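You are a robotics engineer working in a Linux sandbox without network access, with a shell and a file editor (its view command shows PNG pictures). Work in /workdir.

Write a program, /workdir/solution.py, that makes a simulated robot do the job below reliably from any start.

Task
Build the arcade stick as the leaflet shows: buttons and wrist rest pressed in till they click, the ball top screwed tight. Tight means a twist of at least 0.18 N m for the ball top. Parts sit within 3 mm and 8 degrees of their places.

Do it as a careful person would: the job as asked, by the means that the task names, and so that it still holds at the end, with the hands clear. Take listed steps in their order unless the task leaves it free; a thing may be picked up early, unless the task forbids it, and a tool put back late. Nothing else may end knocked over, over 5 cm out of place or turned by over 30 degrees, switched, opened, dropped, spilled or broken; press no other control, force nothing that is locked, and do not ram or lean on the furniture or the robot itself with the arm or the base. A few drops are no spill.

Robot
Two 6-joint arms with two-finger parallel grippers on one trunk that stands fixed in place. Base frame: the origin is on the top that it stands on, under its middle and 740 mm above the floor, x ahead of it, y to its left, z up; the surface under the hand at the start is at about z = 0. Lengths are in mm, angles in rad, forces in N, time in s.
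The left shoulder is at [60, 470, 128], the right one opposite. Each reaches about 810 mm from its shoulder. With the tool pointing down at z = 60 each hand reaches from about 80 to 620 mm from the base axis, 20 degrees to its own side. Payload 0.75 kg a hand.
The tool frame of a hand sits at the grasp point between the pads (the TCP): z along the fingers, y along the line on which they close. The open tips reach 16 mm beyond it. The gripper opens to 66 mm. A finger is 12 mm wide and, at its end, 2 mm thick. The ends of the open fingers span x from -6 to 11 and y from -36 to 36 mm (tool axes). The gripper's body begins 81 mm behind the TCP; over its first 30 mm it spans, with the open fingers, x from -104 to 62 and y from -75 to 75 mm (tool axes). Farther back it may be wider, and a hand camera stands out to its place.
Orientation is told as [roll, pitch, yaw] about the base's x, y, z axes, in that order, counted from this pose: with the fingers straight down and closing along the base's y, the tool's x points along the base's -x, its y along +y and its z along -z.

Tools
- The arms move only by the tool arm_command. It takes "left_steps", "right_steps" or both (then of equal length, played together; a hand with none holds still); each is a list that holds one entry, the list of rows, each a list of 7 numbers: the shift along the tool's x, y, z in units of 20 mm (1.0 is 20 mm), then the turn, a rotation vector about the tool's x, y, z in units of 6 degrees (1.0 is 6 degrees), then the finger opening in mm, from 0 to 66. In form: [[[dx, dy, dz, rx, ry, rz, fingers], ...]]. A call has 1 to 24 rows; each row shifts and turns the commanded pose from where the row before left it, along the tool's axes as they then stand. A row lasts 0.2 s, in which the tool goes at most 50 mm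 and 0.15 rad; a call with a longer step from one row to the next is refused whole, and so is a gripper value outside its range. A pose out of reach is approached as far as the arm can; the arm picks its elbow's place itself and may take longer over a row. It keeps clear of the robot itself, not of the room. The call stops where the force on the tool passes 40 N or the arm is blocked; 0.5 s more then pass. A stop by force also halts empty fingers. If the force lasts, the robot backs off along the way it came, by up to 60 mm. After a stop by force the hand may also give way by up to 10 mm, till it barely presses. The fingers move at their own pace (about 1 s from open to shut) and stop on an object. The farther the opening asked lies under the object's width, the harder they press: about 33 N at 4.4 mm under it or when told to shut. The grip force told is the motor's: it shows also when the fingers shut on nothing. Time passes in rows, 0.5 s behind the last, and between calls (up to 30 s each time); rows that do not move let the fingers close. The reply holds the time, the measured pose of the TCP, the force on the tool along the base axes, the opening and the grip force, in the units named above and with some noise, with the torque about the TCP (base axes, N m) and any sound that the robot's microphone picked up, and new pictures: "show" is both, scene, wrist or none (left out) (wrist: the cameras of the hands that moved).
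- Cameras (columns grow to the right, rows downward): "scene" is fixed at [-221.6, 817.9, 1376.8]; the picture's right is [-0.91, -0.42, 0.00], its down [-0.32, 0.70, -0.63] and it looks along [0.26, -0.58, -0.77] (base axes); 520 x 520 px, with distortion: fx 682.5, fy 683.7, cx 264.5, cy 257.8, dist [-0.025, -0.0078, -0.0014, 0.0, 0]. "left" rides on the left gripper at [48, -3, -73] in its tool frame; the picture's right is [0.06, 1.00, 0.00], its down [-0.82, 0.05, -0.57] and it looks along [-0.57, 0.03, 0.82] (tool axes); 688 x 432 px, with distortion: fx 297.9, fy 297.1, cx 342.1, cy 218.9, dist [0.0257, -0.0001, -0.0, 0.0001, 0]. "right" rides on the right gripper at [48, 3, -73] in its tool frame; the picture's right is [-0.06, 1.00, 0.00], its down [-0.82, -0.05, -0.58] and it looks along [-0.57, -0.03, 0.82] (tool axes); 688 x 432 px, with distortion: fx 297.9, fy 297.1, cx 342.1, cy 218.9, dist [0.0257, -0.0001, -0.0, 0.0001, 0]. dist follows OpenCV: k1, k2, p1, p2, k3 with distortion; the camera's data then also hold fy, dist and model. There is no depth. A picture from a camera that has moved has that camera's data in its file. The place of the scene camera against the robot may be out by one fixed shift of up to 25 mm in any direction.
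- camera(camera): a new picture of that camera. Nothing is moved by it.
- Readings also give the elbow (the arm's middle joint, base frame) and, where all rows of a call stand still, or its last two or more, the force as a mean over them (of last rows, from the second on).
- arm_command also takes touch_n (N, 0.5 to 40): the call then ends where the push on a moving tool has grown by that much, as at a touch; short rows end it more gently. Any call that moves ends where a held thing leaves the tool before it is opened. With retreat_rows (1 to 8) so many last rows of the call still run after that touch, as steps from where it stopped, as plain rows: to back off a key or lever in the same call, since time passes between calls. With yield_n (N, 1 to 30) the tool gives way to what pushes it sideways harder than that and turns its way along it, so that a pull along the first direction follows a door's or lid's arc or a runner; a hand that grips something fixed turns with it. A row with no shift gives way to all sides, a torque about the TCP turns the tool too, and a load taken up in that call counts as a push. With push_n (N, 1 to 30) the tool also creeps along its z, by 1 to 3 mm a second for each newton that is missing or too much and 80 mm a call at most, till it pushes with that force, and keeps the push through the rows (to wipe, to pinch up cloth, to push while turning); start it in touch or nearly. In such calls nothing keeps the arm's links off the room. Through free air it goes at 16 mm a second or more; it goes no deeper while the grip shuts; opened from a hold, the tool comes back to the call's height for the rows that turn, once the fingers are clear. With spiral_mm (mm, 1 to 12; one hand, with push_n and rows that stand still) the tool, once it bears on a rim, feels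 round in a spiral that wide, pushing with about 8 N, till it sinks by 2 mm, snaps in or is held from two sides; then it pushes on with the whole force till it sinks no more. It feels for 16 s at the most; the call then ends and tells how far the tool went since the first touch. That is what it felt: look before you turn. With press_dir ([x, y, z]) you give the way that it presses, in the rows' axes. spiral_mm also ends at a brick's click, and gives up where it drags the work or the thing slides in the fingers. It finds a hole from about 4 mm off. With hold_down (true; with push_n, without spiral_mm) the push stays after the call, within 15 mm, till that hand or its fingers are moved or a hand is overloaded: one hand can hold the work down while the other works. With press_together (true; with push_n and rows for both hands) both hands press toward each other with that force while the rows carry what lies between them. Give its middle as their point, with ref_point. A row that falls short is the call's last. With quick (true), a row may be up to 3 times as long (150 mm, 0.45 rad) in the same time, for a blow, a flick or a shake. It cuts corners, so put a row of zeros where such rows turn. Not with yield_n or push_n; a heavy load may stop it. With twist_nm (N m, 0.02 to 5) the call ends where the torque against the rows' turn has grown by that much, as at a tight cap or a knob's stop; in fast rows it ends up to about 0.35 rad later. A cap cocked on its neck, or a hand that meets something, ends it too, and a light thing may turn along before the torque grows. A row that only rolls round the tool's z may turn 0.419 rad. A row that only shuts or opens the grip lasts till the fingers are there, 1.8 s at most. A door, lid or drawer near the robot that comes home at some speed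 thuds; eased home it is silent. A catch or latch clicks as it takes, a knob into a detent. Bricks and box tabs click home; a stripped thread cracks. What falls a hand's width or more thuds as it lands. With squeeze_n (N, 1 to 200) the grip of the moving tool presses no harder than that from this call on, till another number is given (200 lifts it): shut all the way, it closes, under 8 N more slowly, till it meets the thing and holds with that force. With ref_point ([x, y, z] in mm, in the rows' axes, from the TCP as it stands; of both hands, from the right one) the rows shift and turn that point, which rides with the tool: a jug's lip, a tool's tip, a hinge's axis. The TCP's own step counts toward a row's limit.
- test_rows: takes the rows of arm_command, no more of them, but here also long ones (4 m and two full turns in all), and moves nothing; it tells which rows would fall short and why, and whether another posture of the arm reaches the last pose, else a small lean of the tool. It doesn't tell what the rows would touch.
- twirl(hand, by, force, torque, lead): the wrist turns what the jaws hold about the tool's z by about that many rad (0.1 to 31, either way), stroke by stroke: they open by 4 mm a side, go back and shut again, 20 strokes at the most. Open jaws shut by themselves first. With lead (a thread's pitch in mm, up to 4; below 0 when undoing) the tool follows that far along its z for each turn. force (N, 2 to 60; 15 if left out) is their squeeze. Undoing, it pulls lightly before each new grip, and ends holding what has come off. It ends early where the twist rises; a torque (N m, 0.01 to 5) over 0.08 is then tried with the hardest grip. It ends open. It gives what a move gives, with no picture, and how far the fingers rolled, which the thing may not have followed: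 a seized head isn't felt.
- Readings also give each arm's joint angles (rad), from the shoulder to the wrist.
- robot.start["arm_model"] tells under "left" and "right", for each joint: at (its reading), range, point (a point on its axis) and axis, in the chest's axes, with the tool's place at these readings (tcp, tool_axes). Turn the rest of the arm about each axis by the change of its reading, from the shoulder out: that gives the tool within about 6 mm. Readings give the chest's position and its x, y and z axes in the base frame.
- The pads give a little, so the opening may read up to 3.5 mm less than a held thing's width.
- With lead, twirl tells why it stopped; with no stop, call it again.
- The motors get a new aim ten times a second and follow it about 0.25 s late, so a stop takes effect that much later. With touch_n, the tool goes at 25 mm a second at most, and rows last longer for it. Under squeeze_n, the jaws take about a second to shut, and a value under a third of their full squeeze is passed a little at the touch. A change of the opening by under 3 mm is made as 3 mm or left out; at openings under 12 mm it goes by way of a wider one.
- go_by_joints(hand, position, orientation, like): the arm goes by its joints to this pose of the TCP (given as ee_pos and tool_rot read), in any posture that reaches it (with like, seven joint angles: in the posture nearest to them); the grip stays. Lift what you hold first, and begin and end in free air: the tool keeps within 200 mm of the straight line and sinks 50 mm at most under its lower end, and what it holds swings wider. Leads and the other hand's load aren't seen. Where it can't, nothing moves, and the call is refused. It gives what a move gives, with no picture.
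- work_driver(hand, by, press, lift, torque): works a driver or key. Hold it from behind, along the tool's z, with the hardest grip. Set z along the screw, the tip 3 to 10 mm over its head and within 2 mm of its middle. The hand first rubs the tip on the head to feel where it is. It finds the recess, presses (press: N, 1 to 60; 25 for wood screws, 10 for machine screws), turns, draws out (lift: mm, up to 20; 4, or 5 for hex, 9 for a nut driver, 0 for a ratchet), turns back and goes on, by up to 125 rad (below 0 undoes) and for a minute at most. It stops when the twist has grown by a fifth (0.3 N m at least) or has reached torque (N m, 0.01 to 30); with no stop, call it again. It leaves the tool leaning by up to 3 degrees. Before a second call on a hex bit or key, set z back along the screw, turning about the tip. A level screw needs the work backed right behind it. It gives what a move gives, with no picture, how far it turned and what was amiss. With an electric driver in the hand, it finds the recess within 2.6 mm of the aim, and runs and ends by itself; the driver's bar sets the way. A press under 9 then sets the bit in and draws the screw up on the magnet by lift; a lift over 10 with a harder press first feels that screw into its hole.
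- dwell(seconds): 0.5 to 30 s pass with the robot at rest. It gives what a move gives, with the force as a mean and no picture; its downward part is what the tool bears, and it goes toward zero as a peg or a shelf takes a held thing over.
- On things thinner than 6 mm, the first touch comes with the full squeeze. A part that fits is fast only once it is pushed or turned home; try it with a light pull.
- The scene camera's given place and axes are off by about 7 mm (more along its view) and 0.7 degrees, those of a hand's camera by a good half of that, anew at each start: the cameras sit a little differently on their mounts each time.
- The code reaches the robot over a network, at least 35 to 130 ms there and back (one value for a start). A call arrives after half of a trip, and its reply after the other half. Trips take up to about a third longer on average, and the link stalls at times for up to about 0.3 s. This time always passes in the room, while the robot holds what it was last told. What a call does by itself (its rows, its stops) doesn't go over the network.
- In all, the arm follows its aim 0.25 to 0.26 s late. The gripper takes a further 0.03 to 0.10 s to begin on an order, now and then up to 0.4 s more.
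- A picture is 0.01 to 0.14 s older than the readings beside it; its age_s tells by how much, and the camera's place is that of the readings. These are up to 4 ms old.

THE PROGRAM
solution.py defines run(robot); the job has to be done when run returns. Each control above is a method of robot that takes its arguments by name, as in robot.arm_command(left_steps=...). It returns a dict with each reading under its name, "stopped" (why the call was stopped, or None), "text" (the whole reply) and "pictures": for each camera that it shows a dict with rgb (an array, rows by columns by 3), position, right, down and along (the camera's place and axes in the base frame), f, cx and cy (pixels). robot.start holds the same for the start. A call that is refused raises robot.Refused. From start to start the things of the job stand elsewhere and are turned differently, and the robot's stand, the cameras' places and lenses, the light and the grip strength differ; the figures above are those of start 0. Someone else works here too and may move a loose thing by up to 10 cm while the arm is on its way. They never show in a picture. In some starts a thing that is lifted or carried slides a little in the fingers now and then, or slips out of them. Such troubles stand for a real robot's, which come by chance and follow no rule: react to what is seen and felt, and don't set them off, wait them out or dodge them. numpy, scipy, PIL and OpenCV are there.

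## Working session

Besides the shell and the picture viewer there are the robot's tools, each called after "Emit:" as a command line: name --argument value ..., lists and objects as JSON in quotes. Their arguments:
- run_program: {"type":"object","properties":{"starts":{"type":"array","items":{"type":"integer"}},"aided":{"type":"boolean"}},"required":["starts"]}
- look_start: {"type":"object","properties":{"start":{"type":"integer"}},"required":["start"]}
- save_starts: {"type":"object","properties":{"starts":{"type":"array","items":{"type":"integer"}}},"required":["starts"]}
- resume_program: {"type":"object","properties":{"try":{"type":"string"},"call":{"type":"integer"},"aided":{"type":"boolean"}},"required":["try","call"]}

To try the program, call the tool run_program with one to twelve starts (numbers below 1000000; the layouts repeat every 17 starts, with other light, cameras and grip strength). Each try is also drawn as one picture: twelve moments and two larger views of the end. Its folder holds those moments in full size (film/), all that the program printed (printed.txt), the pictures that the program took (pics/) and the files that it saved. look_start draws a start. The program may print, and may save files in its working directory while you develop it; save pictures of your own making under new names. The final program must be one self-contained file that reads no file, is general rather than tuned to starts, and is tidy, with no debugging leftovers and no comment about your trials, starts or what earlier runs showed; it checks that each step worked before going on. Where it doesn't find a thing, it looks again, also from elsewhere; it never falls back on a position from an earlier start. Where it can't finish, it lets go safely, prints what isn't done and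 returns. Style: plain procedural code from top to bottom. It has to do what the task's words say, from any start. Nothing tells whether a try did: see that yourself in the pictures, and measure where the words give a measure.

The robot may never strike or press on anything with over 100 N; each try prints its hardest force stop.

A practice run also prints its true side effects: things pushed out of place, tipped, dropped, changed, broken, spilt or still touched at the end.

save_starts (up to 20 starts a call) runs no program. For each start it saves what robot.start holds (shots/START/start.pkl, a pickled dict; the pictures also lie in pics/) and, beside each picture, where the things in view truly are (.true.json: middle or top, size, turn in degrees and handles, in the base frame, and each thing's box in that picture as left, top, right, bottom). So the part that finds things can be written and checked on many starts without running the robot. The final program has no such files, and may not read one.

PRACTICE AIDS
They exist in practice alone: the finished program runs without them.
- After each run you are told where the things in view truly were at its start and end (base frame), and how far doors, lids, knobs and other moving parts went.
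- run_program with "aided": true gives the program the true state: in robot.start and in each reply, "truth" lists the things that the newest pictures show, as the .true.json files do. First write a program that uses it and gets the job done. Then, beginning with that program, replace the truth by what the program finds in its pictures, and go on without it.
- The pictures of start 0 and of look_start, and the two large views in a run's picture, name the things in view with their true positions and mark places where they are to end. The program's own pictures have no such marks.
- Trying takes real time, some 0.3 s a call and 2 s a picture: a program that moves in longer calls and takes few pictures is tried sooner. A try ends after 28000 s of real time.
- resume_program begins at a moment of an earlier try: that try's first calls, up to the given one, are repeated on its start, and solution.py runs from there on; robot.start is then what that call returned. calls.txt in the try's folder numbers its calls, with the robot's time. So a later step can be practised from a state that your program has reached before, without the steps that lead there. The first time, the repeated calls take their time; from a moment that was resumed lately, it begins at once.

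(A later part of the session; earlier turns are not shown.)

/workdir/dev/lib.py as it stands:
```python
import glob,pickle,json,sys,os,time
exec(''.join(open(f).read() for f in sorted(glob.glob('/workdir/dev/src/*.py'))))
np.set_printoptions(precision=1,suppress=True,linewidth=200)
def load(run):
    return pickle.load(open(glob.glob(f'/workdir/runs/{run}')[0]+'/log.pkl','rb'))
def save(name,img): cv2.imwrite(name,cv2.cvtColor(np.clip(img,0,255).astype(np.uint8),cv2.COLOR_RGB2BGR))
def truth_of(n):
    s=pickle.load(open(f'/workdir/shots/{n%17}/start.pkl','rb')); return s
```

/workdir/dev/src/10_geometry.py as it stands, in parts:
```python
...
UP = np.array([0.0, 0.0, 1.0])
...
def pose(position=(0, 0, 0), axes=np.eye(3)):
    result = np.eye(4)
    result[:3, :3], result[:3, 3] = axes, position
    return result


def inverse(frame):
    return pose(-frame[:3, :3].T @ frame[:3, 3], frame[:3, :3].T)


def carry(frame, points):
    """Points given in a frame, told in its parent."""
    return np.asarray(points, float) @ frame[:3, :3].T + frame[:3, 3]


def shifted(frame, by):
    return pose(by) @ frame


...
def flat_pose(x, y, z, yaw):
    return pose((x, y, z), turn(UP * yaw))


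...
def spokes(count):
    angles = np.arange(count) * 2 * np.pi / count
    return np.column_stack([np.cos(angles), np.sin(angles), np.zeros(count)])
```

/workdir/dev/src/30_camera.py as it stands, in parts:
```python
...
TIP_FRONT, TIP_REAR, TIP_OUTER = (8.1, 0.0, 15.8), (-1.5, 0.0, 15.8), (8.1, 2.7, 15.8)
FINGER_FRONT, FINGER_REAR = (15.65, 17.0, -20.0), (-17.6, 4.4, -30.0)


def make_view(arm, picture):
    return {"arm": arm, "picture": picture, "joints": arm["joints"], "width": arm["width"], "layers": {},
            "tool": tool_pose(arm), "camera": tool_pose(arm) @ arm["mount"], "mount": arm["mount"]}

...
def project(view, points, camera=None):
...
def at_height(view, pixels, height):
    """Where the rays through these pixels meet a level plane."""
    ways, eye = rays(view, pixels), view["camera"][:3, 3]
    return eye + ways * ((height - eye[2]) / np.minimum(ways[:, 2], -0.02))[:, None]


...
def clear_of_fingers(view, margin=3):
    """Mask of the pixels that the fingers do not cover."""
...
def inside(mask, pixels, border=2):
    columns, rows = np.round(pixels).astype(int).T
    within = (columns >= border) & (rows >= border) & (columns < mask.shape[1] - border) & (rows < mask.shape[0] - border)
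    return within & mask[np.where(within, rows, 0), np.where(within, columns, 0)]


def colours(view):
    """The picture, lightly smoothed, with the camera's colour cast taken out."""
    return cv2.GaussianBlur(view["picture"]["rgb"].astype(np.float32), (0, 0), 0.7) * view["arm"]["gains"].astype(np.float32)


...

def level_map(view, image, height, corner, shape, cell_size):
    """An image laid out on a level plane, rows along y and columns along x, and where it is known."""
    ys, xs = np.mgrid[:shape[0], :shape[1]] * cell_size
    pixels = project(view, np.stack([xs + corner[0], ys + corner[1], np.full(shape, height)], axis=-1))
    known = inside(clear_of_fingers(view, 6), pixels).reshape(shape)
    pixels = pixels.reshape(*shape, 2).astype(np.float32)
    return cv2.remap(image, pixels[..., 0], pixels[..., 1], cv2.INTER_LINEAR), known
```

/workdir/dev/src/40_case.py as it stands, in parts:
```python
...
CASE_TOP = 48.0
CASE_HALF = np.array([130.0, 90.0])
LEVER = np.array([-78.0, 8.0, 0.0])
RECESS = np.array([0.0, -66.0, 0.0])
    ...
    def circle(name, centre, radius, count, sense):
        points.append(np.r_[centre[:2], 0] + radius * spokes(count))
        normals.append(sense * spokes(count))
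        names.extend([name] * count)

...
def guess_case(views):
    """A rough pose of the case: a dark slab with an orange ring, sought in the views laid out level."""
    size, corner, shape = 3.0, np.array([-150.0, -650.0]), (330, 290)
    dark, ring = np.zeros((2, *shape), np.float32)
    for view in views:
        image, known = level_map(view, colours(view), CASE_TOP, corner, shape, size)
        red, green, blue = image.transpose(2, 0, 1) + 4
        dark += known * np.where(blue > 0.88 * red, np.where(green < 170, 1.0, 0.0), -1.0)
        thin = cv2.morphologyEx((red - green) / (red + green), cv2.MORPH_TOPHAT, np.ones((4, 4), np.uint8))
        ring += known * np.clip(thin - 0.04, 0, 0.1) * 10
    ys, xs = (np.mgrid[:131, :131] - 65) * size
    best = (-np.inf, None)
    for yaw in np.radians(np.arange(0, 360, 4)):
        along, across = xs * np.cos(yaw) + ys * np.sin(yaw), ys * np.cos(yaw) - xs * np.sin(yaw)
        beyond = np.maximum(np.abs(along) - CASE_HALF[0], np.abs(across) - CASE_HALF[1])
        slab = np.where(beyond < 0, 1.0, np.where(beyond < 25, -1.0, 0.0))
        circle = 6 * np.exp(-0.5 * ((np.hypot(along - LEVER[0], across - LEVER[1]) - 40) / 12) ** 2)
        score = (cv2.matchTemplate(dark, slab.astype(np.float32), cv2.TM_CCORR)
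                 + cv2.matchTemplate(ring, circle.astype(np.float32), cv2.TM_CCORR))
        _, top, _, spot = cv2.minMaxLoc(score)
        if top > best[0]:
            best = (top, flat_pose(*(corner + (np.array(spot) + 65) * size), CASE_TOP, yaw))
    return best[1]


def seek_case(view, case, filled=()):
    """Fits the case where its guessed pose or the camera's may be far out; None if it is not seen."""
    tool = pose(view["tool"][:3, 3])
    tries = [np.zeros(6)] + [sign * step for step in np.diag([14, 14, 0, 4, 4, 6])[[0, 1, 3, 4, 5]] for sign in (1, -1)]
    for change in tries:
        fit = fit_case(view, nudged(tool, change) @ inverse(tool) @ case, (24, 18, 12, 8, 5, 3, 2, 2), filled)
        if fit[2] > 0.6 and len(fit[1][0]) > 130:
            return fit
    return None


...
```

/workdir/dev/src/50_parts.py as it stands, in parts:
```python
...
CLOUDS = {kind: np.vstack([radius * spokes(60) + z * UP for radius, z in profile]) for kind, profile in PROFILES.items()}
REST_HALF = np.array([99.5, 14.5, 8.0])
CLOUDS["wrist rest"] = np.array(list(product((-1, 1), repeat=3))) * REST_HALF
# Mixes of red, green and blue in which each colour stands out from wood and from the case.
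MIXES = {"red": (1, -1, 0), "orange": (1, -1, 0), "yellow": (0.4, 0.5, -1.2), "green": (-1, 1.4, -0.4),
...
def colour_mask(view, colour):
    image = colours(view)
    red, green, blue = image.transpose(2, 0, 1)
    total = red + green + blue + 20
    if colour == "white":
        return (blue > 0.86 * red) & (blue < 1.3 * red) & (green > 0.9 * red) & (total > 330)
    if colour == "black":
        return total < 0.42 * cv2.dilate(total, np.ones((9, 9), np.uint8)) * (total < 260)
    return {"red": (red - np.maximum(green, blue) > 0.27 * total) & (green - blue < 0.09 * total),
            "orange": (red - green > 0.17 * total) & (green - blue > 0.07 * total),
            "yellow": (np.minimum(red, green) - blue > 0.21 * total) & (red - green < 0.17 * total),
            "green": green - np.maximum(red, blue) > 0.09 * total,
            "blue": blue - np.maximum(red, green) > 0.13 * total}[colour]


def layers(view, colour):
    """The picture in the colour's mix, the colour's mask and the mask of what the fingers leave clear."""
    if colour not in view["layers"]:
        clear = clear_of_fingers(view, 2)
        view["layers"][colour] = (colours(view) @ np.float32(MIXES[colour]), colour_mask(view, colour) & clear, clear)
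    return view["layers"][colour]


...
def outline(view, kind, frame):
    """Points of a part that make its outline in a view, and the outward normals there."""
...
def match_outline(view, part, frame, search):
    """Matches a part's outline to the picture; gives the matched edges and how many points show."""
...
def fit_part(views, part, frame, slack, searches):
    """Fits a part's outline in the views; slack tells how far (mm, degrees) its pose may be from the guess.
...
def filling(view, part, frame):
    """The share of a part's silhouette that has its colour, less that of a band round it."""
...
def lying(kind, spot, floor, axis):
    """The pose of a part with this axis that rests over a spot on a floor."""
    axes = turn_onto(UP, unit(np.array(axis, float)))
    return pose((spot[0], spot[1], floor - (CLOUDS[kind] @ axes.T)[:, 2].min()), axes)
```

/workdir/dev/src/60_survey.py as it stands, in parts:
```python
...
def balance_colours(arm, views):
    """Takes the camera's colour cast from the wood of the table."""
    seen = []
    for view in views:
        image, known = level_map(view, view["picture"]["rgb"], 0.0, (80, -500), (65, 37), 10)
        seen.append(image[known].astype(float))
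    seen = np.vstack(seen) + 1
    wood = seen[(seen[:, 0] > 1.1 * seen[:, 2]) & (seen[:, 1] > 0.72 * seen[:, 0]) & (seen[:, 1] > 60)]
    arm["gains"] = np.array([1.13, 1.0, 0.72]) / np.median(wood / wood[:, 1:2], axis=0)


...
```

View /tmp/m.png

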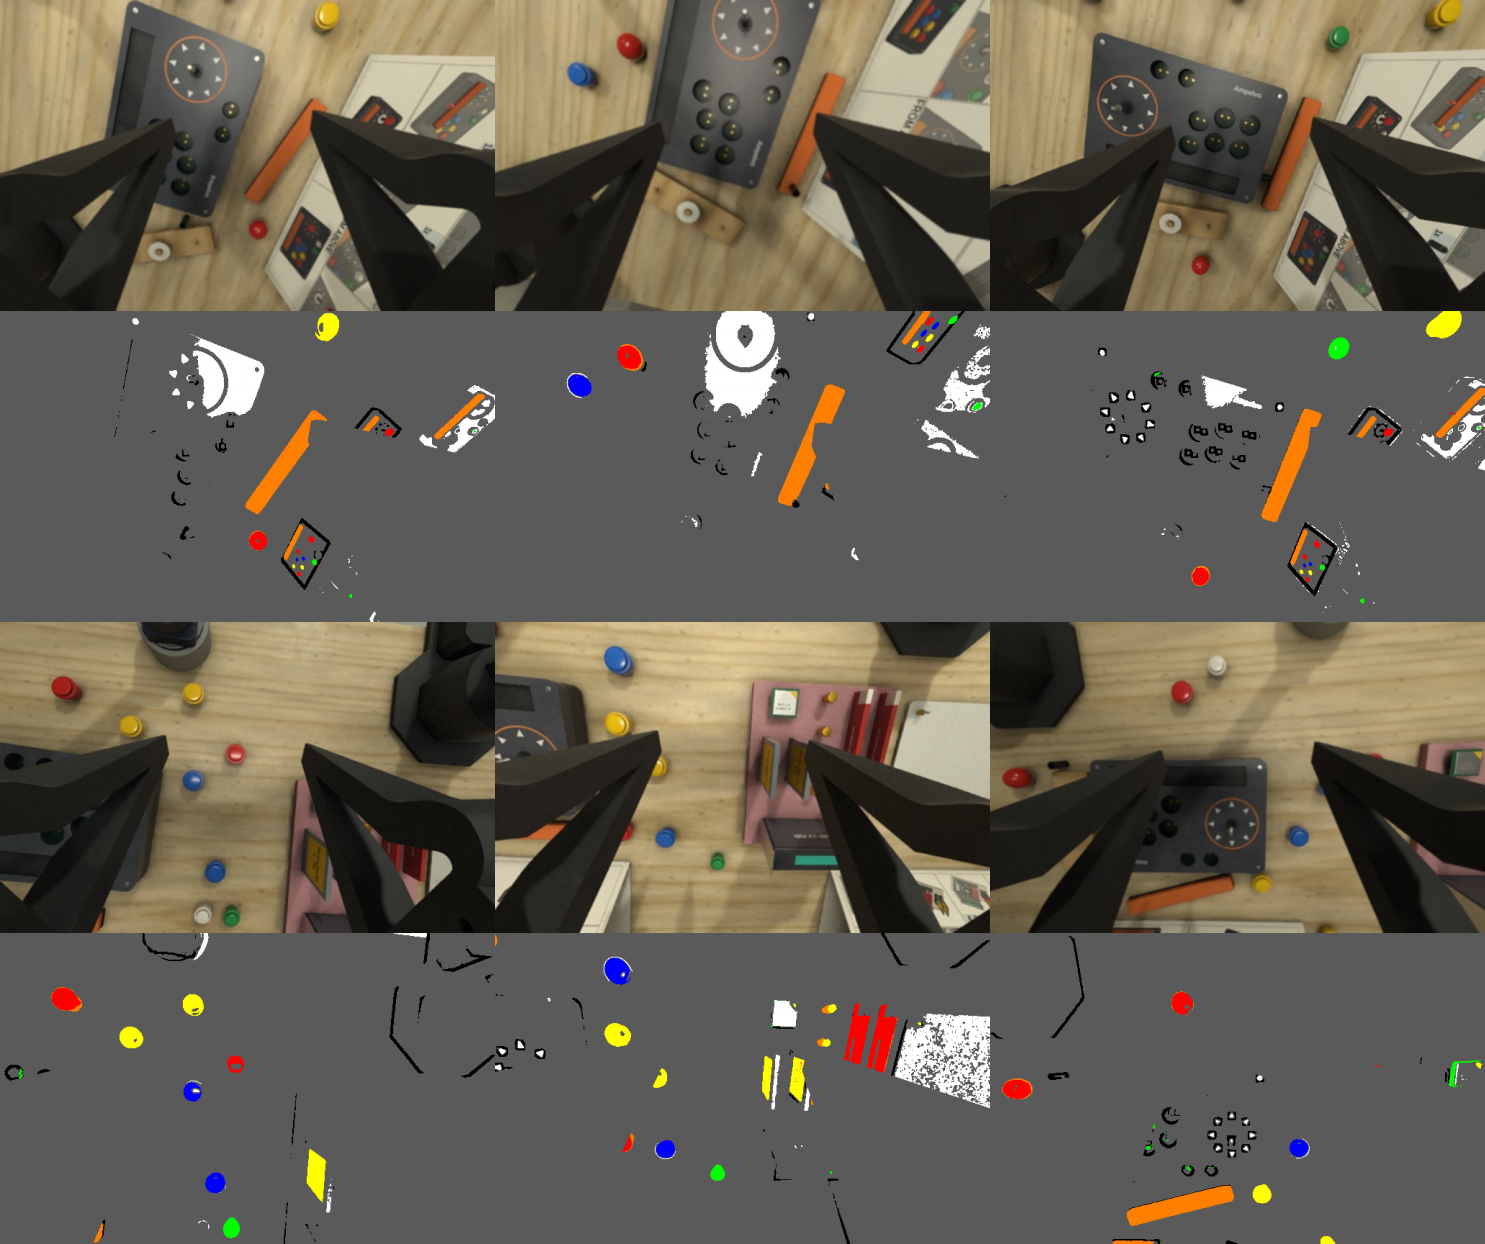

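```bash
cd /workdir && cat > /tmp/a.py <<'E'
exec(open('/workdir/dev/lib.py').read())
np.set_printoptions(precision=2)
for s in (1,2,3,5,7,8,9,12,13,14):
    L=load(f'012_start{s}'); T=L['start']['truth']; c=[t for t in T if 'case' in t['name']][0]; sh=np.r_[L['case'][:2,3]-c['centre'][:2],0]
    W=[];D=[];O=[];K=[]
    for v in L['views']:
        im=colours(v); cl=clear_of_fingers(v,4)
        def at(P):
            p=project(v,P); ok=inside(cl,p); p=np.round(p[ok]).astype(int); return im[p[:,1],p[:,0]]
        for t in T:
            c0=np.array(t['centre'])+sh
            if t['name']=='menu button':
                x=at(c0+(0,0,8)+5*spokes(12))
                if len(x)>10 and np.median(x[:,0]/x[:,1])>0.85: W.append(np.median(x,0))
                O.extend(at(c0*(1,1,0)+36*spokes(24)))
            if t['name']=='dust disc':
                x=at(c0+13*spokes(12))
                if len(x)>10: D.append(np.median(x,0))
        K.extend(at(carry(L['case'],LEVER+20*spokes(12))))
    f=lambda A,q:(np.percentile(np.array(A)[:,2]/np.array(A)[:,0],q),np.percentile(np.sum(A,1),q).round())
    print(s,'W',*f(W,[0,100]),'D',*f(D,[0,100]),'wood',*f(O,[5,50,90]),'case',*f(K,[10,90]))
E
python3 /tmp/a.py
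```

```text
1 W [0.82 0.85] [497. 693.] D [0.76 0.85] [354. 480.] wood [0.56 0.64 0.68] [317. 396. 493.] case [0.96 1.05] [118. 302.]
2 W [0.79 0.84] [443. 705.] D [0.75 0.85] [376. 635.] wood [0.59 0.65 0.69] [235. 423. 576.] case [0.94 1.03] [140. 373.]
3 W [0.85 0.96] [155. 597.] D [0.83 0.87] [406. 506.] wood [0.59 0.67 1.  ] [126. 419. 507.] case [0.96 1.03] [134. 315.]
5 W [0.78 0.85] [417. 562.] D [0.77 0.85] [365. 424.] wood [0.58 0.64 0.69] [254. 409. 469.] case [0.94 1.02] [123. 222.]
7 W [0.84 0.89] [453. 711.] D [0.82 0.86] [485. 546.] wood [0.6  0.65 0.72] [260. 481. 553.] case [0.92 1.01] [193. 360.]
8 W [0.79 0.87] [438. 675.] D [0.8  0.86] [419. 599.] wood [0.56 0.62 0.67] [299. 400. 496.] case [0.94 1.01] [131. 254.]
9 W [0.84 0.85] [493. 579.] D [0.79 0.85] [422. 495.] wood [0.56 0.6  0.7 ] [204. 361. 429.] case [0.97 1.03] [128. 194.]
12 W [0.85 0.85] [524. 603.] D [0.82 0.86] [373. 493.] wood [0.55 0.63 0.67] [330. 434. 480.] case [0.96 1.02] [163. 255.]
13 W [0.81 0.9 ] [643. 728.] D [0.79 0.85] [457. 606.] wood [0.58 0.64 0.67] [369. 499. 572.] case [0.93 1.01] [170. 329.]
14 W [0.83 0.84] [510. 617.] D [0.76 0.85] [357. 474.] wood [0.58 0.64 0.66] [305. 412. 481.] case [0.95 1.04] [139. 254.]
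```

```bash
cd /workdir && python3 - <<'E'
s=open('dev/src/50_parts.py').read()
s=s.replace('''(blue > 0.86 * red) & (blue < 1.3 * red) & (green > 0.9 * red) & (total > 330)''','''(blue > 0.745 * red) & (green > 0.88 * red) & (blue < 1.1 * red) & (total > np.where(blue < 0.93 * red, 280, 520))''')
s=s.replace('''        return total < 0.42 * cv2.dilate(total, np.ones((9, 9), np.uint8)) * (total < 260)''','''        return (total < 0.55 * cv2.morphologyEx(total, cv2.MORPH_CLOSE, np.ones((45, 45), np.uint8))) & (total < 200)''')
s+='''

def floor_under(world, spot):
    """The heights on which a part at this spot may stand: the table, the case or the wrist rest."""
    if (np.abs(carry(inverse(world["case"]), spot)[:2]) < CASE_HALF).all():
        return CASE_TOP
    rest = world["parts"][8]
    if rest["frame"] is not None and (np.abs(carry(inverse(rest["frame"]), spot)[:2]) < REST_HALF[:2]).all():
        return rest["frame"][2, 3] + REST_HALF[2]
    return 0.0


def showing(views, part, frame):
    """The views that show most of a part, the nearest first."""
    eyes = [view for view in views if inside(layers(view, part["colour"])[2], project(view, carry(frame, 8 * spokes(8)))).mean() > 0.6]
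    return sorted(eyes, key=lambda view: np.linalg.norm(view["camera"][:3, 3] - frame[:3, 3]))[:5]


def judge(views, part, frame):
    """Fits a part from a guess of its pose; gives how well it fits, 1 at best, and the pose."""
    views = [view for view in showing(views, part, frame) if filling(view, part, frame) > 0.2]
    if not views:
        return 0.0, frame
    level = abs(frame[2, 2]) < 0.7 or part["kind"] == "wrist rest"
    frame, counts = fit_part(views, part, frame, (10, 10, 2, 0, 0, 20 * level), (7, 4, 2.5, 2))
    marks = [(fit + 0.5) / (shown + 4) * filling(view, part, frame) ** 0.5 if filling(view, part, frame) > 0 else 0.0
             for view, (fit, shown) in zip(views, counts)]
    marks = sorted(marks + [0.0] * (len(showing(views, part, frame)) - len(marks)), reverse=True)
    return np.mean(marks[:2]), frame
E'''[:-1]
open('dev/src/50_parts.py','w').write(s)
E
python3 - <<'E'
s=open('/workdir/dev/src/50_parts.py').read()
a=s.index('def floor_under')
s=s[:a]+'''def showing(views, part, frame):
    """The views in which a part at this pose would show, the nearest first."""
    spots = carry(frame, 8 * spokes(8))
    views = [view for view in views if inside(layers(view, part["colour"])[2], project(view, spots), 6).mean() > 0.6]
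    return sorted(views, key=lambda view: np.linalg.norm(view["camera"][:3, 3] - frame[:3, 3]))[:4]


def judge(views, part, frame):
    """Fits a resting part from a guess of its pose; gives a mark for the fit, 1 at best, and the pose."""
    views = showing(views, part, frame)
    likely = [view for view in views if filling(view, part, frame) > 0.15]
    if len(likely) < max(1, min(2, len(views) - 1)):
        return 0.0, frame
    turns = abs(frame[2, 2]) < 0.7 or part["kind"] == "wrist rest"
    frame, counts = fit_part(likely, part, frame, (10, 10, 2, 0, 0, 20 * turns), (7, 4, 2.5, 2))
    marks = [fit / (shown + 3) * max(filling(view, part, frame), 0) ** 0.5 for view, (fit, shown) in zip(likely, counts)]
    return sum(sorted(marks)[-2:]) / min(len(views), 2), frame


def blobs(view, part):
    """The middles of the patches in a view that have a part's colour and about its size."""
    mask = cv2.morphologyEx(layers(view, part["colour"])[1].astype(np.uint8), cv2.MORPH_OPEN, np.ones((3, 3), np.uint8))
    _, _, stats, middles = cv2.connectedComponentsWithStats(mask)
    reach = np.linalg.norm(at_height(view, middles, 15.0) - view["camera"][:3, 3], axis=1) / view["picture"]["f"]
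    share = stats[:, cv2.CC_STAT_AREA] * reach ** 2 / np.ptp(CLOUDS[part["kind"]][:, 0]) ** 2
    return middles[1:][(share[1:] > 0.2) & (share[1:] < 6)]


def floor_under(world, spot):
    """The height of what a part at this spot stands on: the table, the case or the wrist rest."""
    rest = world["rest"]["frame"]
    if rest is not None and (np.abs(carry(inverse(rest), spot)[:2]) < REST_HALF[:2]).all():
        return rest[2, 3] + REST_HALF[2]
    return CASE_TOP * (np.abs(carry(inverse(world["case"]), spot)[:2]) < CASE_HALF).all()


def guesses(world, views, part, upset):
    """Poses that a part might have at the patches of its colour: upright, or upset."""
    kind, tried = part["kind"], []
    axes = [-UP, *spokes(12)[:6 if kind == "sleeve" else 12]] if upset else [UP]
    floors = (0.0, 2 * REST_HALF[2], CASE_TOP) + (PEG_SHOULDER,) * (kind == "dust disc")
    for view, floor in product(views, floors):
        for pixel, axis in product(blobs(view, part), axes):
            height = lying(kind, UP, floor, axis)[2, 3]
            spot = at_height(view, pixel, height)[0]
            if floor != PEG_SHOULDER and abs(floor_under(world, spot) - floor) > 5 or not within_job(world, spot):
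                continue
            if not any(np.linalg.norm(spot - other) < 5 and way is axis for other, way in tried):
                tried.append((spot, axis))
                yield lying(kind, spot, floor, axis)


def within_job(world, spot):
    """Whether a spot is in the arms' reach and clear of the leaflet and of other work."""
    column, row = np.round((spot[:2] - MAP_CORNER) / MAP_CELL).astype(int)
    return np.hypot(*spot[:2]) < 720 and 0 <= row < MAP_SHAPE[0] and 0 <= column < MAP_SHAPE[1] and world["clutter"][row, column] < 18


def candidates(world, views, part, upset):
    """Marks and poses of what looks like a part in the views."""
    if part["kind"] == "wrist rest":
        return [judge(views, part, guess_rest(views))]
    return [judge(views, part, frame) for frame in guesses(world, views, part, upset)]


def guess_rest(views):
    seen, known = np.zeros((2, *MAP_SHAPE), np.float32)
    for view in views:
        mask, clear = level_map(view, layers(view, "orange")[1].astype(np.float32), 13.0)
        seen, known = seen + mask * clear, known + clear

    def bar(along, across):
        beyond = np.maximum(np.abs(along) - REST_HALF[0], np.abs(across) - REST_HALF[1])
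        return [np.where(beyond < 0, 1.0, np.where(beyond < 15, -1.0, 0.0))]

    return shifted(best_placement([(seen - 0.3 * known) / (known + 0.2)], bar, 120, range(0, 180, 2))[1], REST_HALF[2] * UP)
'''
s=s.replace('REST_HALF = np.array([99.5, 14.5, 8.0])\n','REST_HALF = np.array([99.5, 14.5, 8.0])\nPEG_SHOULDER = 27.0\n')
open('/workdir/dev/src/50_parts.py','w').write(s)

s=open('/workdir/dev/src/30_camera.py').read()
a=s.index('def level_map')
s=s[:a]+'''def level_map(view, image, height):
    """An image laid out on a level plane, rows along y and columns along x, and where it is known."""
    pixels = project(view, MAP_SPOTS + height * UP)
    known = inside(clear_of_fingers(view, 6), pixels).reshape(MAP_SHAPE)
    pixels = pixels.reshape(*MAP_SHAPE, 2).astype(np.float32)
    return cv2.remap(image, pixels[..., 0], pixels[..., 1], cv2.INTER_LINEAR), known


def best_placement(maps, templates, size, yaws):
    """The score and the level pose at which templates, given by along and across, match level maps best."""
    half = int(size / MAP_CELL)
    ys, xs = np.mgrid[-half:half + 1, -half:half + 1] * MAP_CELL
    best = (-np.inf, None)
    for yaw in np.radians(yaws):
        layouts = templates(xs * np.cos(yaw) + ys * np.sin(yaw), ys * np.cos(yaw) - xs * np.sin(yaw))
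        score = sum(cv2.filter2D(np.float32(image), -1, np.float32(layout), borderType=cv2.BORDER_CONSTANT)
                    for image, layout in zip(maps, layouts))
        _, top, _, (column, row) = cv2.minMaxLoc(score)
        if top > best[0]:
            best = (top, flat_pose(*MAP_SPOTS[row, column], yaw))
    return best
'''
s=s.replace('''(-17.6, 4.4, -30.0)
''','''(-17.6, 4.4, -30.0)
# Level maps of the table.
MAP_CELL, MAP_CORNER, MAP_SHAPE = 3.0, np.array([-150.0, -720.0]), (400, 300)
MAP_SPOTS = np.stack([*np.mgrid[:MAP_SHAPE[0], :MAP_SHAPE[1]][::-1] * MAP_CELL + MAP_CORNER[:, None, None],
                      np.zeros(MAP_SHAPE)], axis=-1)
''')
open('/workdir/dev/src/30_camera.py','w').write(s)

s=open('/workdir/dev/src/40_case.py').read()
a=s.index('    size, corner, shape = 3.0'); b=s.index('def seek_case')
s=s[:a]+'''    dark, ring = np.zeros((2, *MAP_SHAPE), np.float32)
    for view in views:
        image, known = level_map(view, colours(view), CASE_TOP)
        red, green, blue = image.transpose(2, 0, 1) + 4
        dark += known * np.where(blue > 0.88 * red, np.where(green < 170, 1.0, 0.0), -1.0)
        thin = cv2.morphologyEx((red - green) / (red + green), cv2.MORPH_TOPHAT, np.ones((4, 4), np.uint8))
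        ring += known * np.clip(thin - 0.04, 0, 0.1) * 10

    def slab_and_ring(along, across):
        beyond = np.maximum(np.abs(along) - CASE_HALF[0], np.abs(across) - CASE_HALF[1])
        return [np.where(beyond < 0, 1.0, np.where(beyond < 25, -1.0, 0.0)),
                6 * np.exp(-0.5 * ((np.hypot(along - LEVER[0], across - LEVER[1]) - 40) / 12) ** 2)]

    return shifted(best_placement([dark, ring], slab_and_ring, 195, range(0, 360, 4))[1], CASE_TOP * UP)


'''+s[b:]
open('/workdir/dev/src/40_case.py','w').write(s)

s=open('/workdir/dev/src/60_survey.py').read()
s=s.replace('''0.0, (80, -500), (65, 37), 10)
        seen.append(image[known].astype(float))''','''0.0)
        seen.append(image[known & (np.abs(MAP_SPOTS[..., :2] - (260, -180)) < (180, 320)).all(axis=2)].astype(float))''')
open('/workdir/dev/src/60_survey.py','w').write(s)
E
cat > dev/src/55_room.py <<'E'
# ---------------------------------------------------------------- room for the hands

LEAFLET_HALF, LEAFLET_DEPTH, LEAFLET_HEIGHT = 210.0, 195.0, 265.0


def map_clutter(views, case):
    """A height map of what is not part of the job: the leaflet, other work and the robot's own stands."""
    wood, paper, known = np.zeros((3, *MAP_SHAPE), np.float32)
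    for view in views:
        image, clear = level_map(view, colours(view), 0.0)
        red, green, blue = image.transpose(2, 0, 1) + 2
        clear &= np.linalg.norm(MAP_SPOTS - view["camera"][:3, 3], axis=2) < 2.3 * view["camera"][2, 3]
        wood += clear & (blue < 0.73 * red) & (blue > 0.45 * red) & (green > 0.8 * red) & (green > 50)
        paper += clear & (blue > 0.74 * red) & (green > 0.88 * red) & (green > 90)
        known += clear
    other = (wood < 0.3 * known) | (known == 0)
    other &= ~(np.abs(carry(inverse(case), MAP_SPOTS)[..., :2]) < CASE_HALF + 25).all(axis=2)
    other = cv2.morphologyEx(other.astype(np.uint8), cv2.MORPH_OPEN, np.ones((23, 23), np.uint8))
    heights = other * np.clip(cv2.distanceTransform(other, cv2.DIST_L2, 5) * MAP_CELL * 5 - 90, 20, 120)

    def foot(along, across):
        beyond = np.maximum(np.abs(along - 25) - 25, np.abs(across) - LEAFLET_HALF)
        return [1.0 * (beyond < 0), 1.0 * (beyond > 0) * (beyond < 15) * (along < 30) - (beyond < 0)]

    score, leaflet = best_placement([paper / (known + 0.1), wood / (known + 0.1)], foot, 235, range(-40, 41))
    if score > 800:
        along, across, _ = carry(inverse(leaflet), MAP_SPOTS).transpose(2, 0, 1)
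        under = (along > 0) & (along < LEAFLET_DEPTH) & (np.abs(across) < LEAFLET_HALF + 3)
        heights[(along > -70) & (along < 0) & (np.abs(across) < LEAFLET_HALF + 40)] = 0
        heights = np.where(under, np.minimum(2 * along + 8, LEAFLET_HEIGHT), heights)
    heights[np.hypot(MAP_SPOTS[..., 0], MAP_SPOTS[..., 1]) < 42] = 600
    return heights
E
cat > /tmp/a.py <<'E'
exec(open('/workdir/dev/lib.py').read())
ims=[]
for s in (1,2,3,5,7,8,9,12,13,14):
    L=load(f'012_start{s}'); V=L['views']
    for v in V: v['layers']={}
    t=time.time(); H=map_clutter(V,L['case']); t=time.time()-t
    acc=np.zeros((*MAP_SHAPE,3)); w=np.zeros(MAP_SHAPE)
    for v in V:
        im,k=level_map(v,colours(v),0); d=np.linalg.norm(MAP_SPOTS-v['camera'][:3,3],axis=2)
        ww=k*(v['camera'][2,3]/d)**12; acc+=im*ww[...,None]; w+=ww
    m=np.ascontiguousarray(acc/(w[...,None]+1e-12))
    for h,c in((1,(0,255,0)),(60,(0,0,255)),(130,(255,0,0))):
        cv2.drawContours(m,cv2.findContours((H>h).astype(np.uint8),cv2.RETR_LIST,cv2.CHAIN_APPROX_NONE)[0],-1,c,1)
    ims.append(m.transpose(1,0,2)[::-1,::-1])
print(t)
ims+=[ims[0]*0]*2
save('/tmp/m.png',np.vstack([np.hstack(ims[i:i+4]) for i in(0,4,8)]))
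E
python3 /tmp/a.py
```

```text
1.0284135341644287
```

View /tmp/m.png

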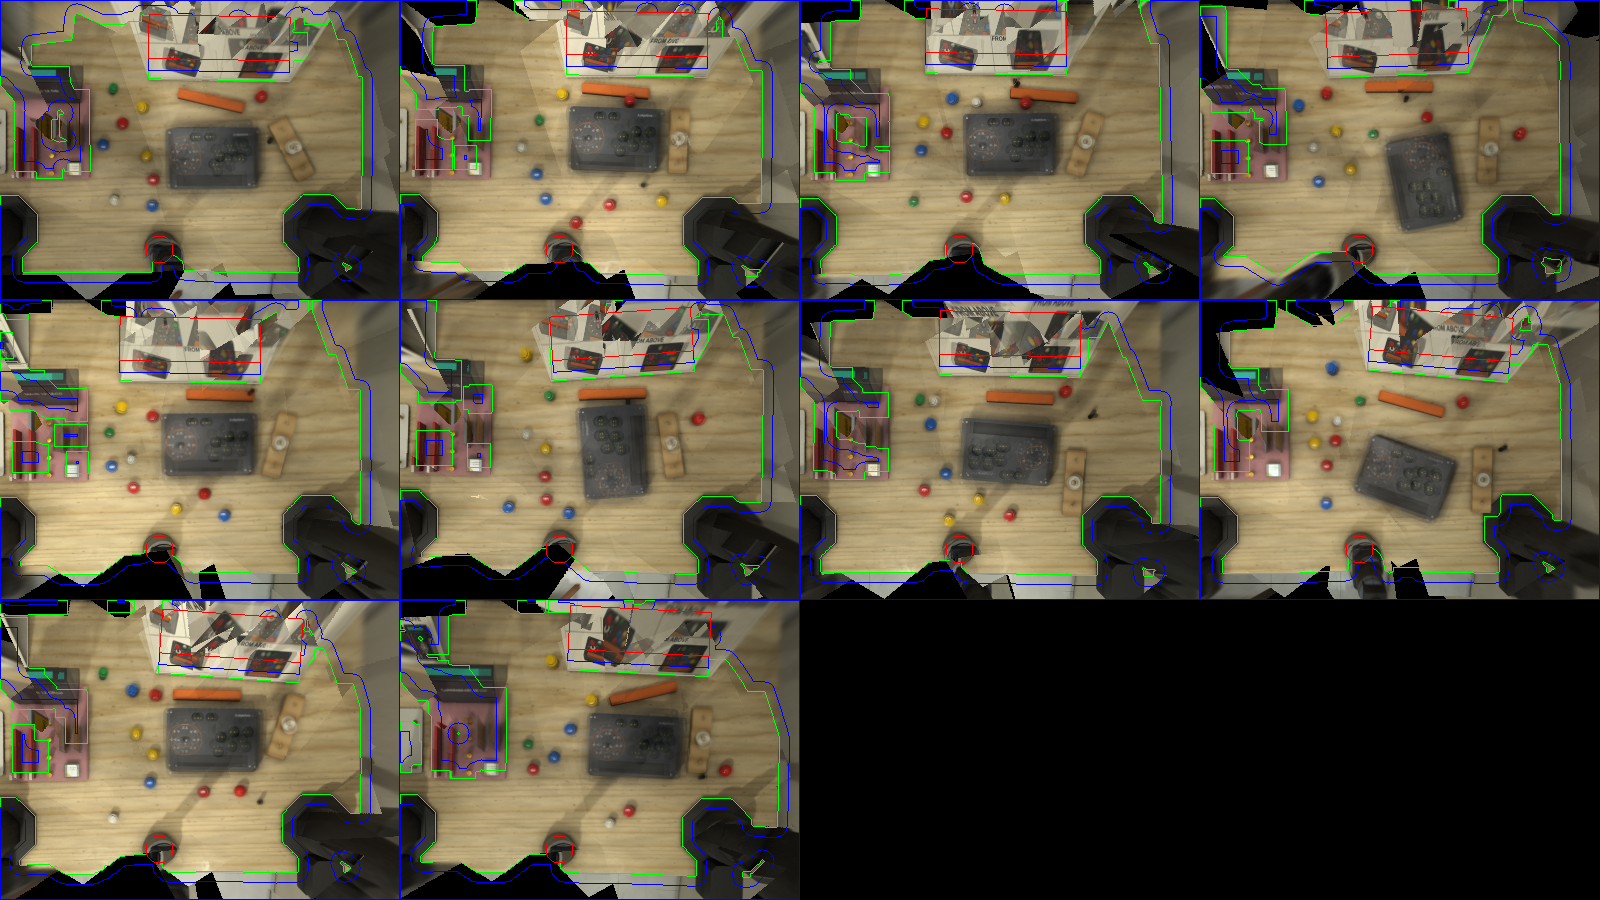

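```bash
cd /workdir && python3 - <<'E'
s=open('dev/src/55_room.py').read()
s=s.replace('''    other = cv2.morphologyEx(other.astype(np.uint8), cv2.MORPH_OPEN, np.ones((23, 23), np.uint8))
''','''    other = cv2.medianBlur(other.astype(np.uint8), 11)
    for operation, size in ((cv2.MORPH_OPEN, 19), (cv2.MORPH_CLOSE, 31)):
        other = cv2.morphologyEx(other, operation, np.ones((size, size), np.uint8))
''')
s=s.replace('''        heights[(along > -70) & (along < 0) & (np.abs(across) < LEAFLET_HALF + 40)] = 0
''','''        heights[(along > -90) & (along < LEAFLET_DEPTH) & (np.abs(across) < LEAFLET_HALF + 90) & (paper > 0)] = 0
        heights[(along > -90) & (along < 0) & (np.abs(across) < LEAFLET_HALF + 40)] = 0
''')
open('dev/src/55_room.py','w').write(s)
E
cat >> dev/src/50_parts.py <<'E'


def list_parts():
    """The parts in the leaflet's order, each with its seat in the case's frame."""
    parts = [(f"{colour} {kind}", kind, colour, (*place, -4.0))
             for colour, place, radius in BUTTONS for kind in ["arcade button" if radius > 13 else "menu button"]]
    parts += [("wrist rest", "wrist rest", "orange", RECESS + (0, 0, 0.0)), ("sleeve", "sleeve", "black", LEVER + (0, 0, 13.4)),
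              ("dust disc", "dust disc", "white", LEVER + (0, 0, 1.0)), ("ball top", "ball top", "red", LEVER + (0, 0, 44.0))]
    return [{"name": name, "kind": kind, "colour": colour, "seat": np.array(seat, float), "frame": None, "built": False}
            for name, kind, colour, seat in parts]


def find_parts(world, views, wanted):
    """Gives the wanted parts the poses that fit best and that no other part has."""
    for upset, least in ((False, 0.62), (True, 0.55), (False, 0.45)):
        missing = [part for part in wanted if part["frame"] is None]
        rests = [part for part in missing if part["kind"] == "wrist rest"]
        for group in (rests, [part for part in missing if part not in rests]):
            found = []
            for kind, colour in {(part["kind"], part["colour"]) for part in group}:
                if not (upset and kind in ("ball top", "dust disc", "wrist rest")):
                    sample_part = {"kind": kind, "colour": colour}
                    found += [(mark, kind, colour, frame) for mark, frame in candidates(world, views, sample_part, upset)]
            for mark, kind, colour, frame in sorted(found, key=lambda entry: -entry[0]):
                takers = [part for part in group if part["frame"] is None and (part["kind"], part["colour"]) == (kind, colour)]
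                if mark > least and takers and not any(
                        other["frame"] is not None and other["colour"] == colour
                        and np.linalg.norm(other["frame"][:3, 3] - frame[:3, 3]) < 24 for other in world["parts"]):
                    takers[0]["frame"], takers[0]["mark"] = frame, mark
E
sed -i 's/\[part for part in missing if part not in rests\]/[part for part in missing if part["kind"] != "wrist rest"]/' dev/src/50_parts.py
cat > dev/t_find.py <<'E'
exec(open('/workdir/dev/lib.py').read())
for run in sys.argv[1:]:
    L=load(run); V=[v for v in L['views'] if v['by'] in('sweep','look_at_case')]; n=int(run.split('start')[1])
    T=json.load(open(f'/workdir/shots/{n%17}/pics/000_scene.true.json'))['things']
    for v in V: v['layers']={}
    parts=list_parts(); W={'case':L['case'],'parts':parts,'rest':parts[8],'clutter':map_clutter(V,L['case'])}
    c=[t for t in T if 'case' in t['name']][0]; sh=np.r_[L['case'][:2,3]-c['centre'][:2],0]
    t=time.time(); find_parts(W,V,parts); out=[]
    for p in parts:
        if p['frame'] is None: out.append(p['name']+' MISSING'); continue
        C=np.array([t_['centre'] for t_ in T if p['kind'] in t_['name']]); d=p['frame'][:3,3]-sh-C; d=d[np.linalg.norm(d,axis=1).argmin()]
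        out.append(f"{p['name'][0]}{p['mark']:.2f}/{np.hypot(*d[:2]):.0f}/{d[2]:.0f}"+('' if p['frame'][2,2]>.9 else '*'))
    print(n,f'{time.time()-t:.0f}s',' '.join(out),flush=True)
E
python3 dev/t_find.py 012_start{1,2,3,5,7,8,9,12,13,14}
```

```text
1 10s w0.74/2/-1 green menu button MISSING b0.72/2/-1 y0.81/1/-1 r0.85/1/-1 r0.53/2/-1 b0.66/0/0 y0.59/3/5* w0.95/0/-1 s0.82/1/-1 d0.94/2/0 b0.83/0/-1
2 10s w0.78/3/-0 g0.55/2/-2 b0.84/3/-0 y0.91/4/-1 r0.74/4/-2 r0.58/2/5* b0.69/3/1 y0.57/3/-2 w0.70/2/-2 s0.92/2/-1 d0.94/2/-2 b0.75/2/-3
3 26s w0.53/2/-2 g0.63/2/-0 b0.85/2/-1 y0.84/1/-1 r0.83/1/-1 r0.69/215/0 b0.54/2/-2 y0.59/2/-2 w0.82/2/-2 s0.77/151/41* d0.94/1/-1 b0.84/252/-5
5 10s w0.81/4/-1 g0.70/3/-2 b0.75/2/-1 y0.79/4/-2 r0.62/3/-0 r0.58/8/6* b0.54/6/-1 y0.56/6/1* w0.88/4/-1 s0.78/3/-2 d0.94/4/-1 b0.81/5/-1
7 9s w0.82/2/-2 g0.77/3/-2 b0.79/3/-2 y0.63/2/-1 r0.71/85/0 r0.50/1/-0 b0.65/2/-2 y0.58/2/-2 w0.88/1/-0 s0.65/1/-0 d0.94/2/-0 b0.84/213/-1
8 24s w0.62/5/-0 g0.54/4/-0 blue arcade button MISSING y0.60/3/0 r0.84/4/0 r0.61/4/-1 blue arcade button MISSING y0.51/8/-0 w0.79/4/-2 s0.68/74/46* d0.89/4/-1 b0.93/6/-1
9 14s w0.53/2/-1 g0.48/2/-0 b0.67/1/-1 y0.76/2/1 r0.73/1/-0 r0.61/2/-1 b0.55/1/-0 y0.57/0/-2 w0.94/2/-1 s0.94/3/-1 d0.94/1/-1 b0.94/2/-1
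12 15s w0.54/3/-1 g0.57/3/-1 b0.62/2/-3 y0.71/3/-2 r0.70/2/-1* r0.58/3/-1 b0.46/4/-0 y0.57/3/-2 w0.89/2/-0 s0.94/2/-1 d0.94/1/-1 b0.94/2/-1
13 17s w0.57/4/-2 g0.51/4/-1 b0.86/2/-2 y0.62/2/-4 r0.90/109/0 r0.58/2/-1 b0.50/4/1 y0.54/3/-3 w0.75/2/-0 s0.72/2/-2 d0.94/1/0 b0.75/108/-5
14 10s w0.60/5/-2 g0.75/4/-2 b0.76/3/-1 y0.56/4/-2 r0.76/3/-2 r0.75/3/-1 b0.76/3/-1 y0.53/8/-1 w0.94/3/0 s0.73/4/2 d0.94/4/0 b0.85/5/1
```

```bash
cd /workdir && cat >> dev/lib.py <<'E'
def crop_fit(v,part,frame,size=200,half=None,search=2):
    c=project(v,frame[:3,3])[0]; pts,nr=outline(v,part['kind'],frame); px=project(v,carry(frame,pts))
    half=half or max(14,np.abs(px-c).max()*1.35); k=size/2/half
    M=np.array([[k,0,size/2-k*c[0]],[0,k,size/2-k*c[1]]]); im=cv2.warpAffine(v['picture']['rgb'],M,(size,size),flags=cv2.INTER_CUBIC)
    (p,f,n),sh=match_outline(v,part,frame,search)
    for q in px: cv2.circle(im,tuple(np.round(M@[*q,1]).astype(int).tolist()),1,(255,255,255),-1)
    for q in f: cv2.circle(im,tuple(np.round(M@[*q,1]).astype(int).tolist()),1,(255,0,255),-1)
    return im
def grid(ims,cols):
    ims=list(ims)+[ims[0]*0]*(-len(ims)%cols); return np.vstack([np.hstack(ims[i:i+cols]) for i in range(0,len(ims),cols)])
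E
cat > /tmp/a.py <<'E'
exec(open('/workdir/dev/lib.py').read())
ims=[]
for n in (1,8):
    L=load(f'012_start{n}'); V=L['views']
    T=json.load(open(f'/workdir/shots/{n%17}/pics/000_scene.true.json'))['things']
    for v in V: v['layers']={}
    c=[t for t in T if 'case' in t['name']][0]; sh=np.r_[L['case'][:2,3]-c['centre'][:2],0]
    for t in T:
        if 'button' not in t['name']: continue
        fr=pose(np.array(t['centre'])+sh)
        col=max(('red','yellow','blue','green','white'),key=lambda c:sum(filling(v,dict(kind=t['name'],colour=c),fr) for v in showing(V,dict(kind=t['name'],colour=c),fr)))
        p=dict(kind=t['name'],colour=col); m,fr=judge(V,p,fr)
        for v in showing(V,p,fr)[:2]:
            im=crop_fit(v,p,fr); cv2.putText(im,f'{m:.2f} f{filling(v,p,fr):.2f}',(2,14),0,.5,(0,0,0)); ims.append(im)
save('/tmp/m.png',grid(ims,8))
E
python3 /tmp/a.py
```

```text
(no output)
```

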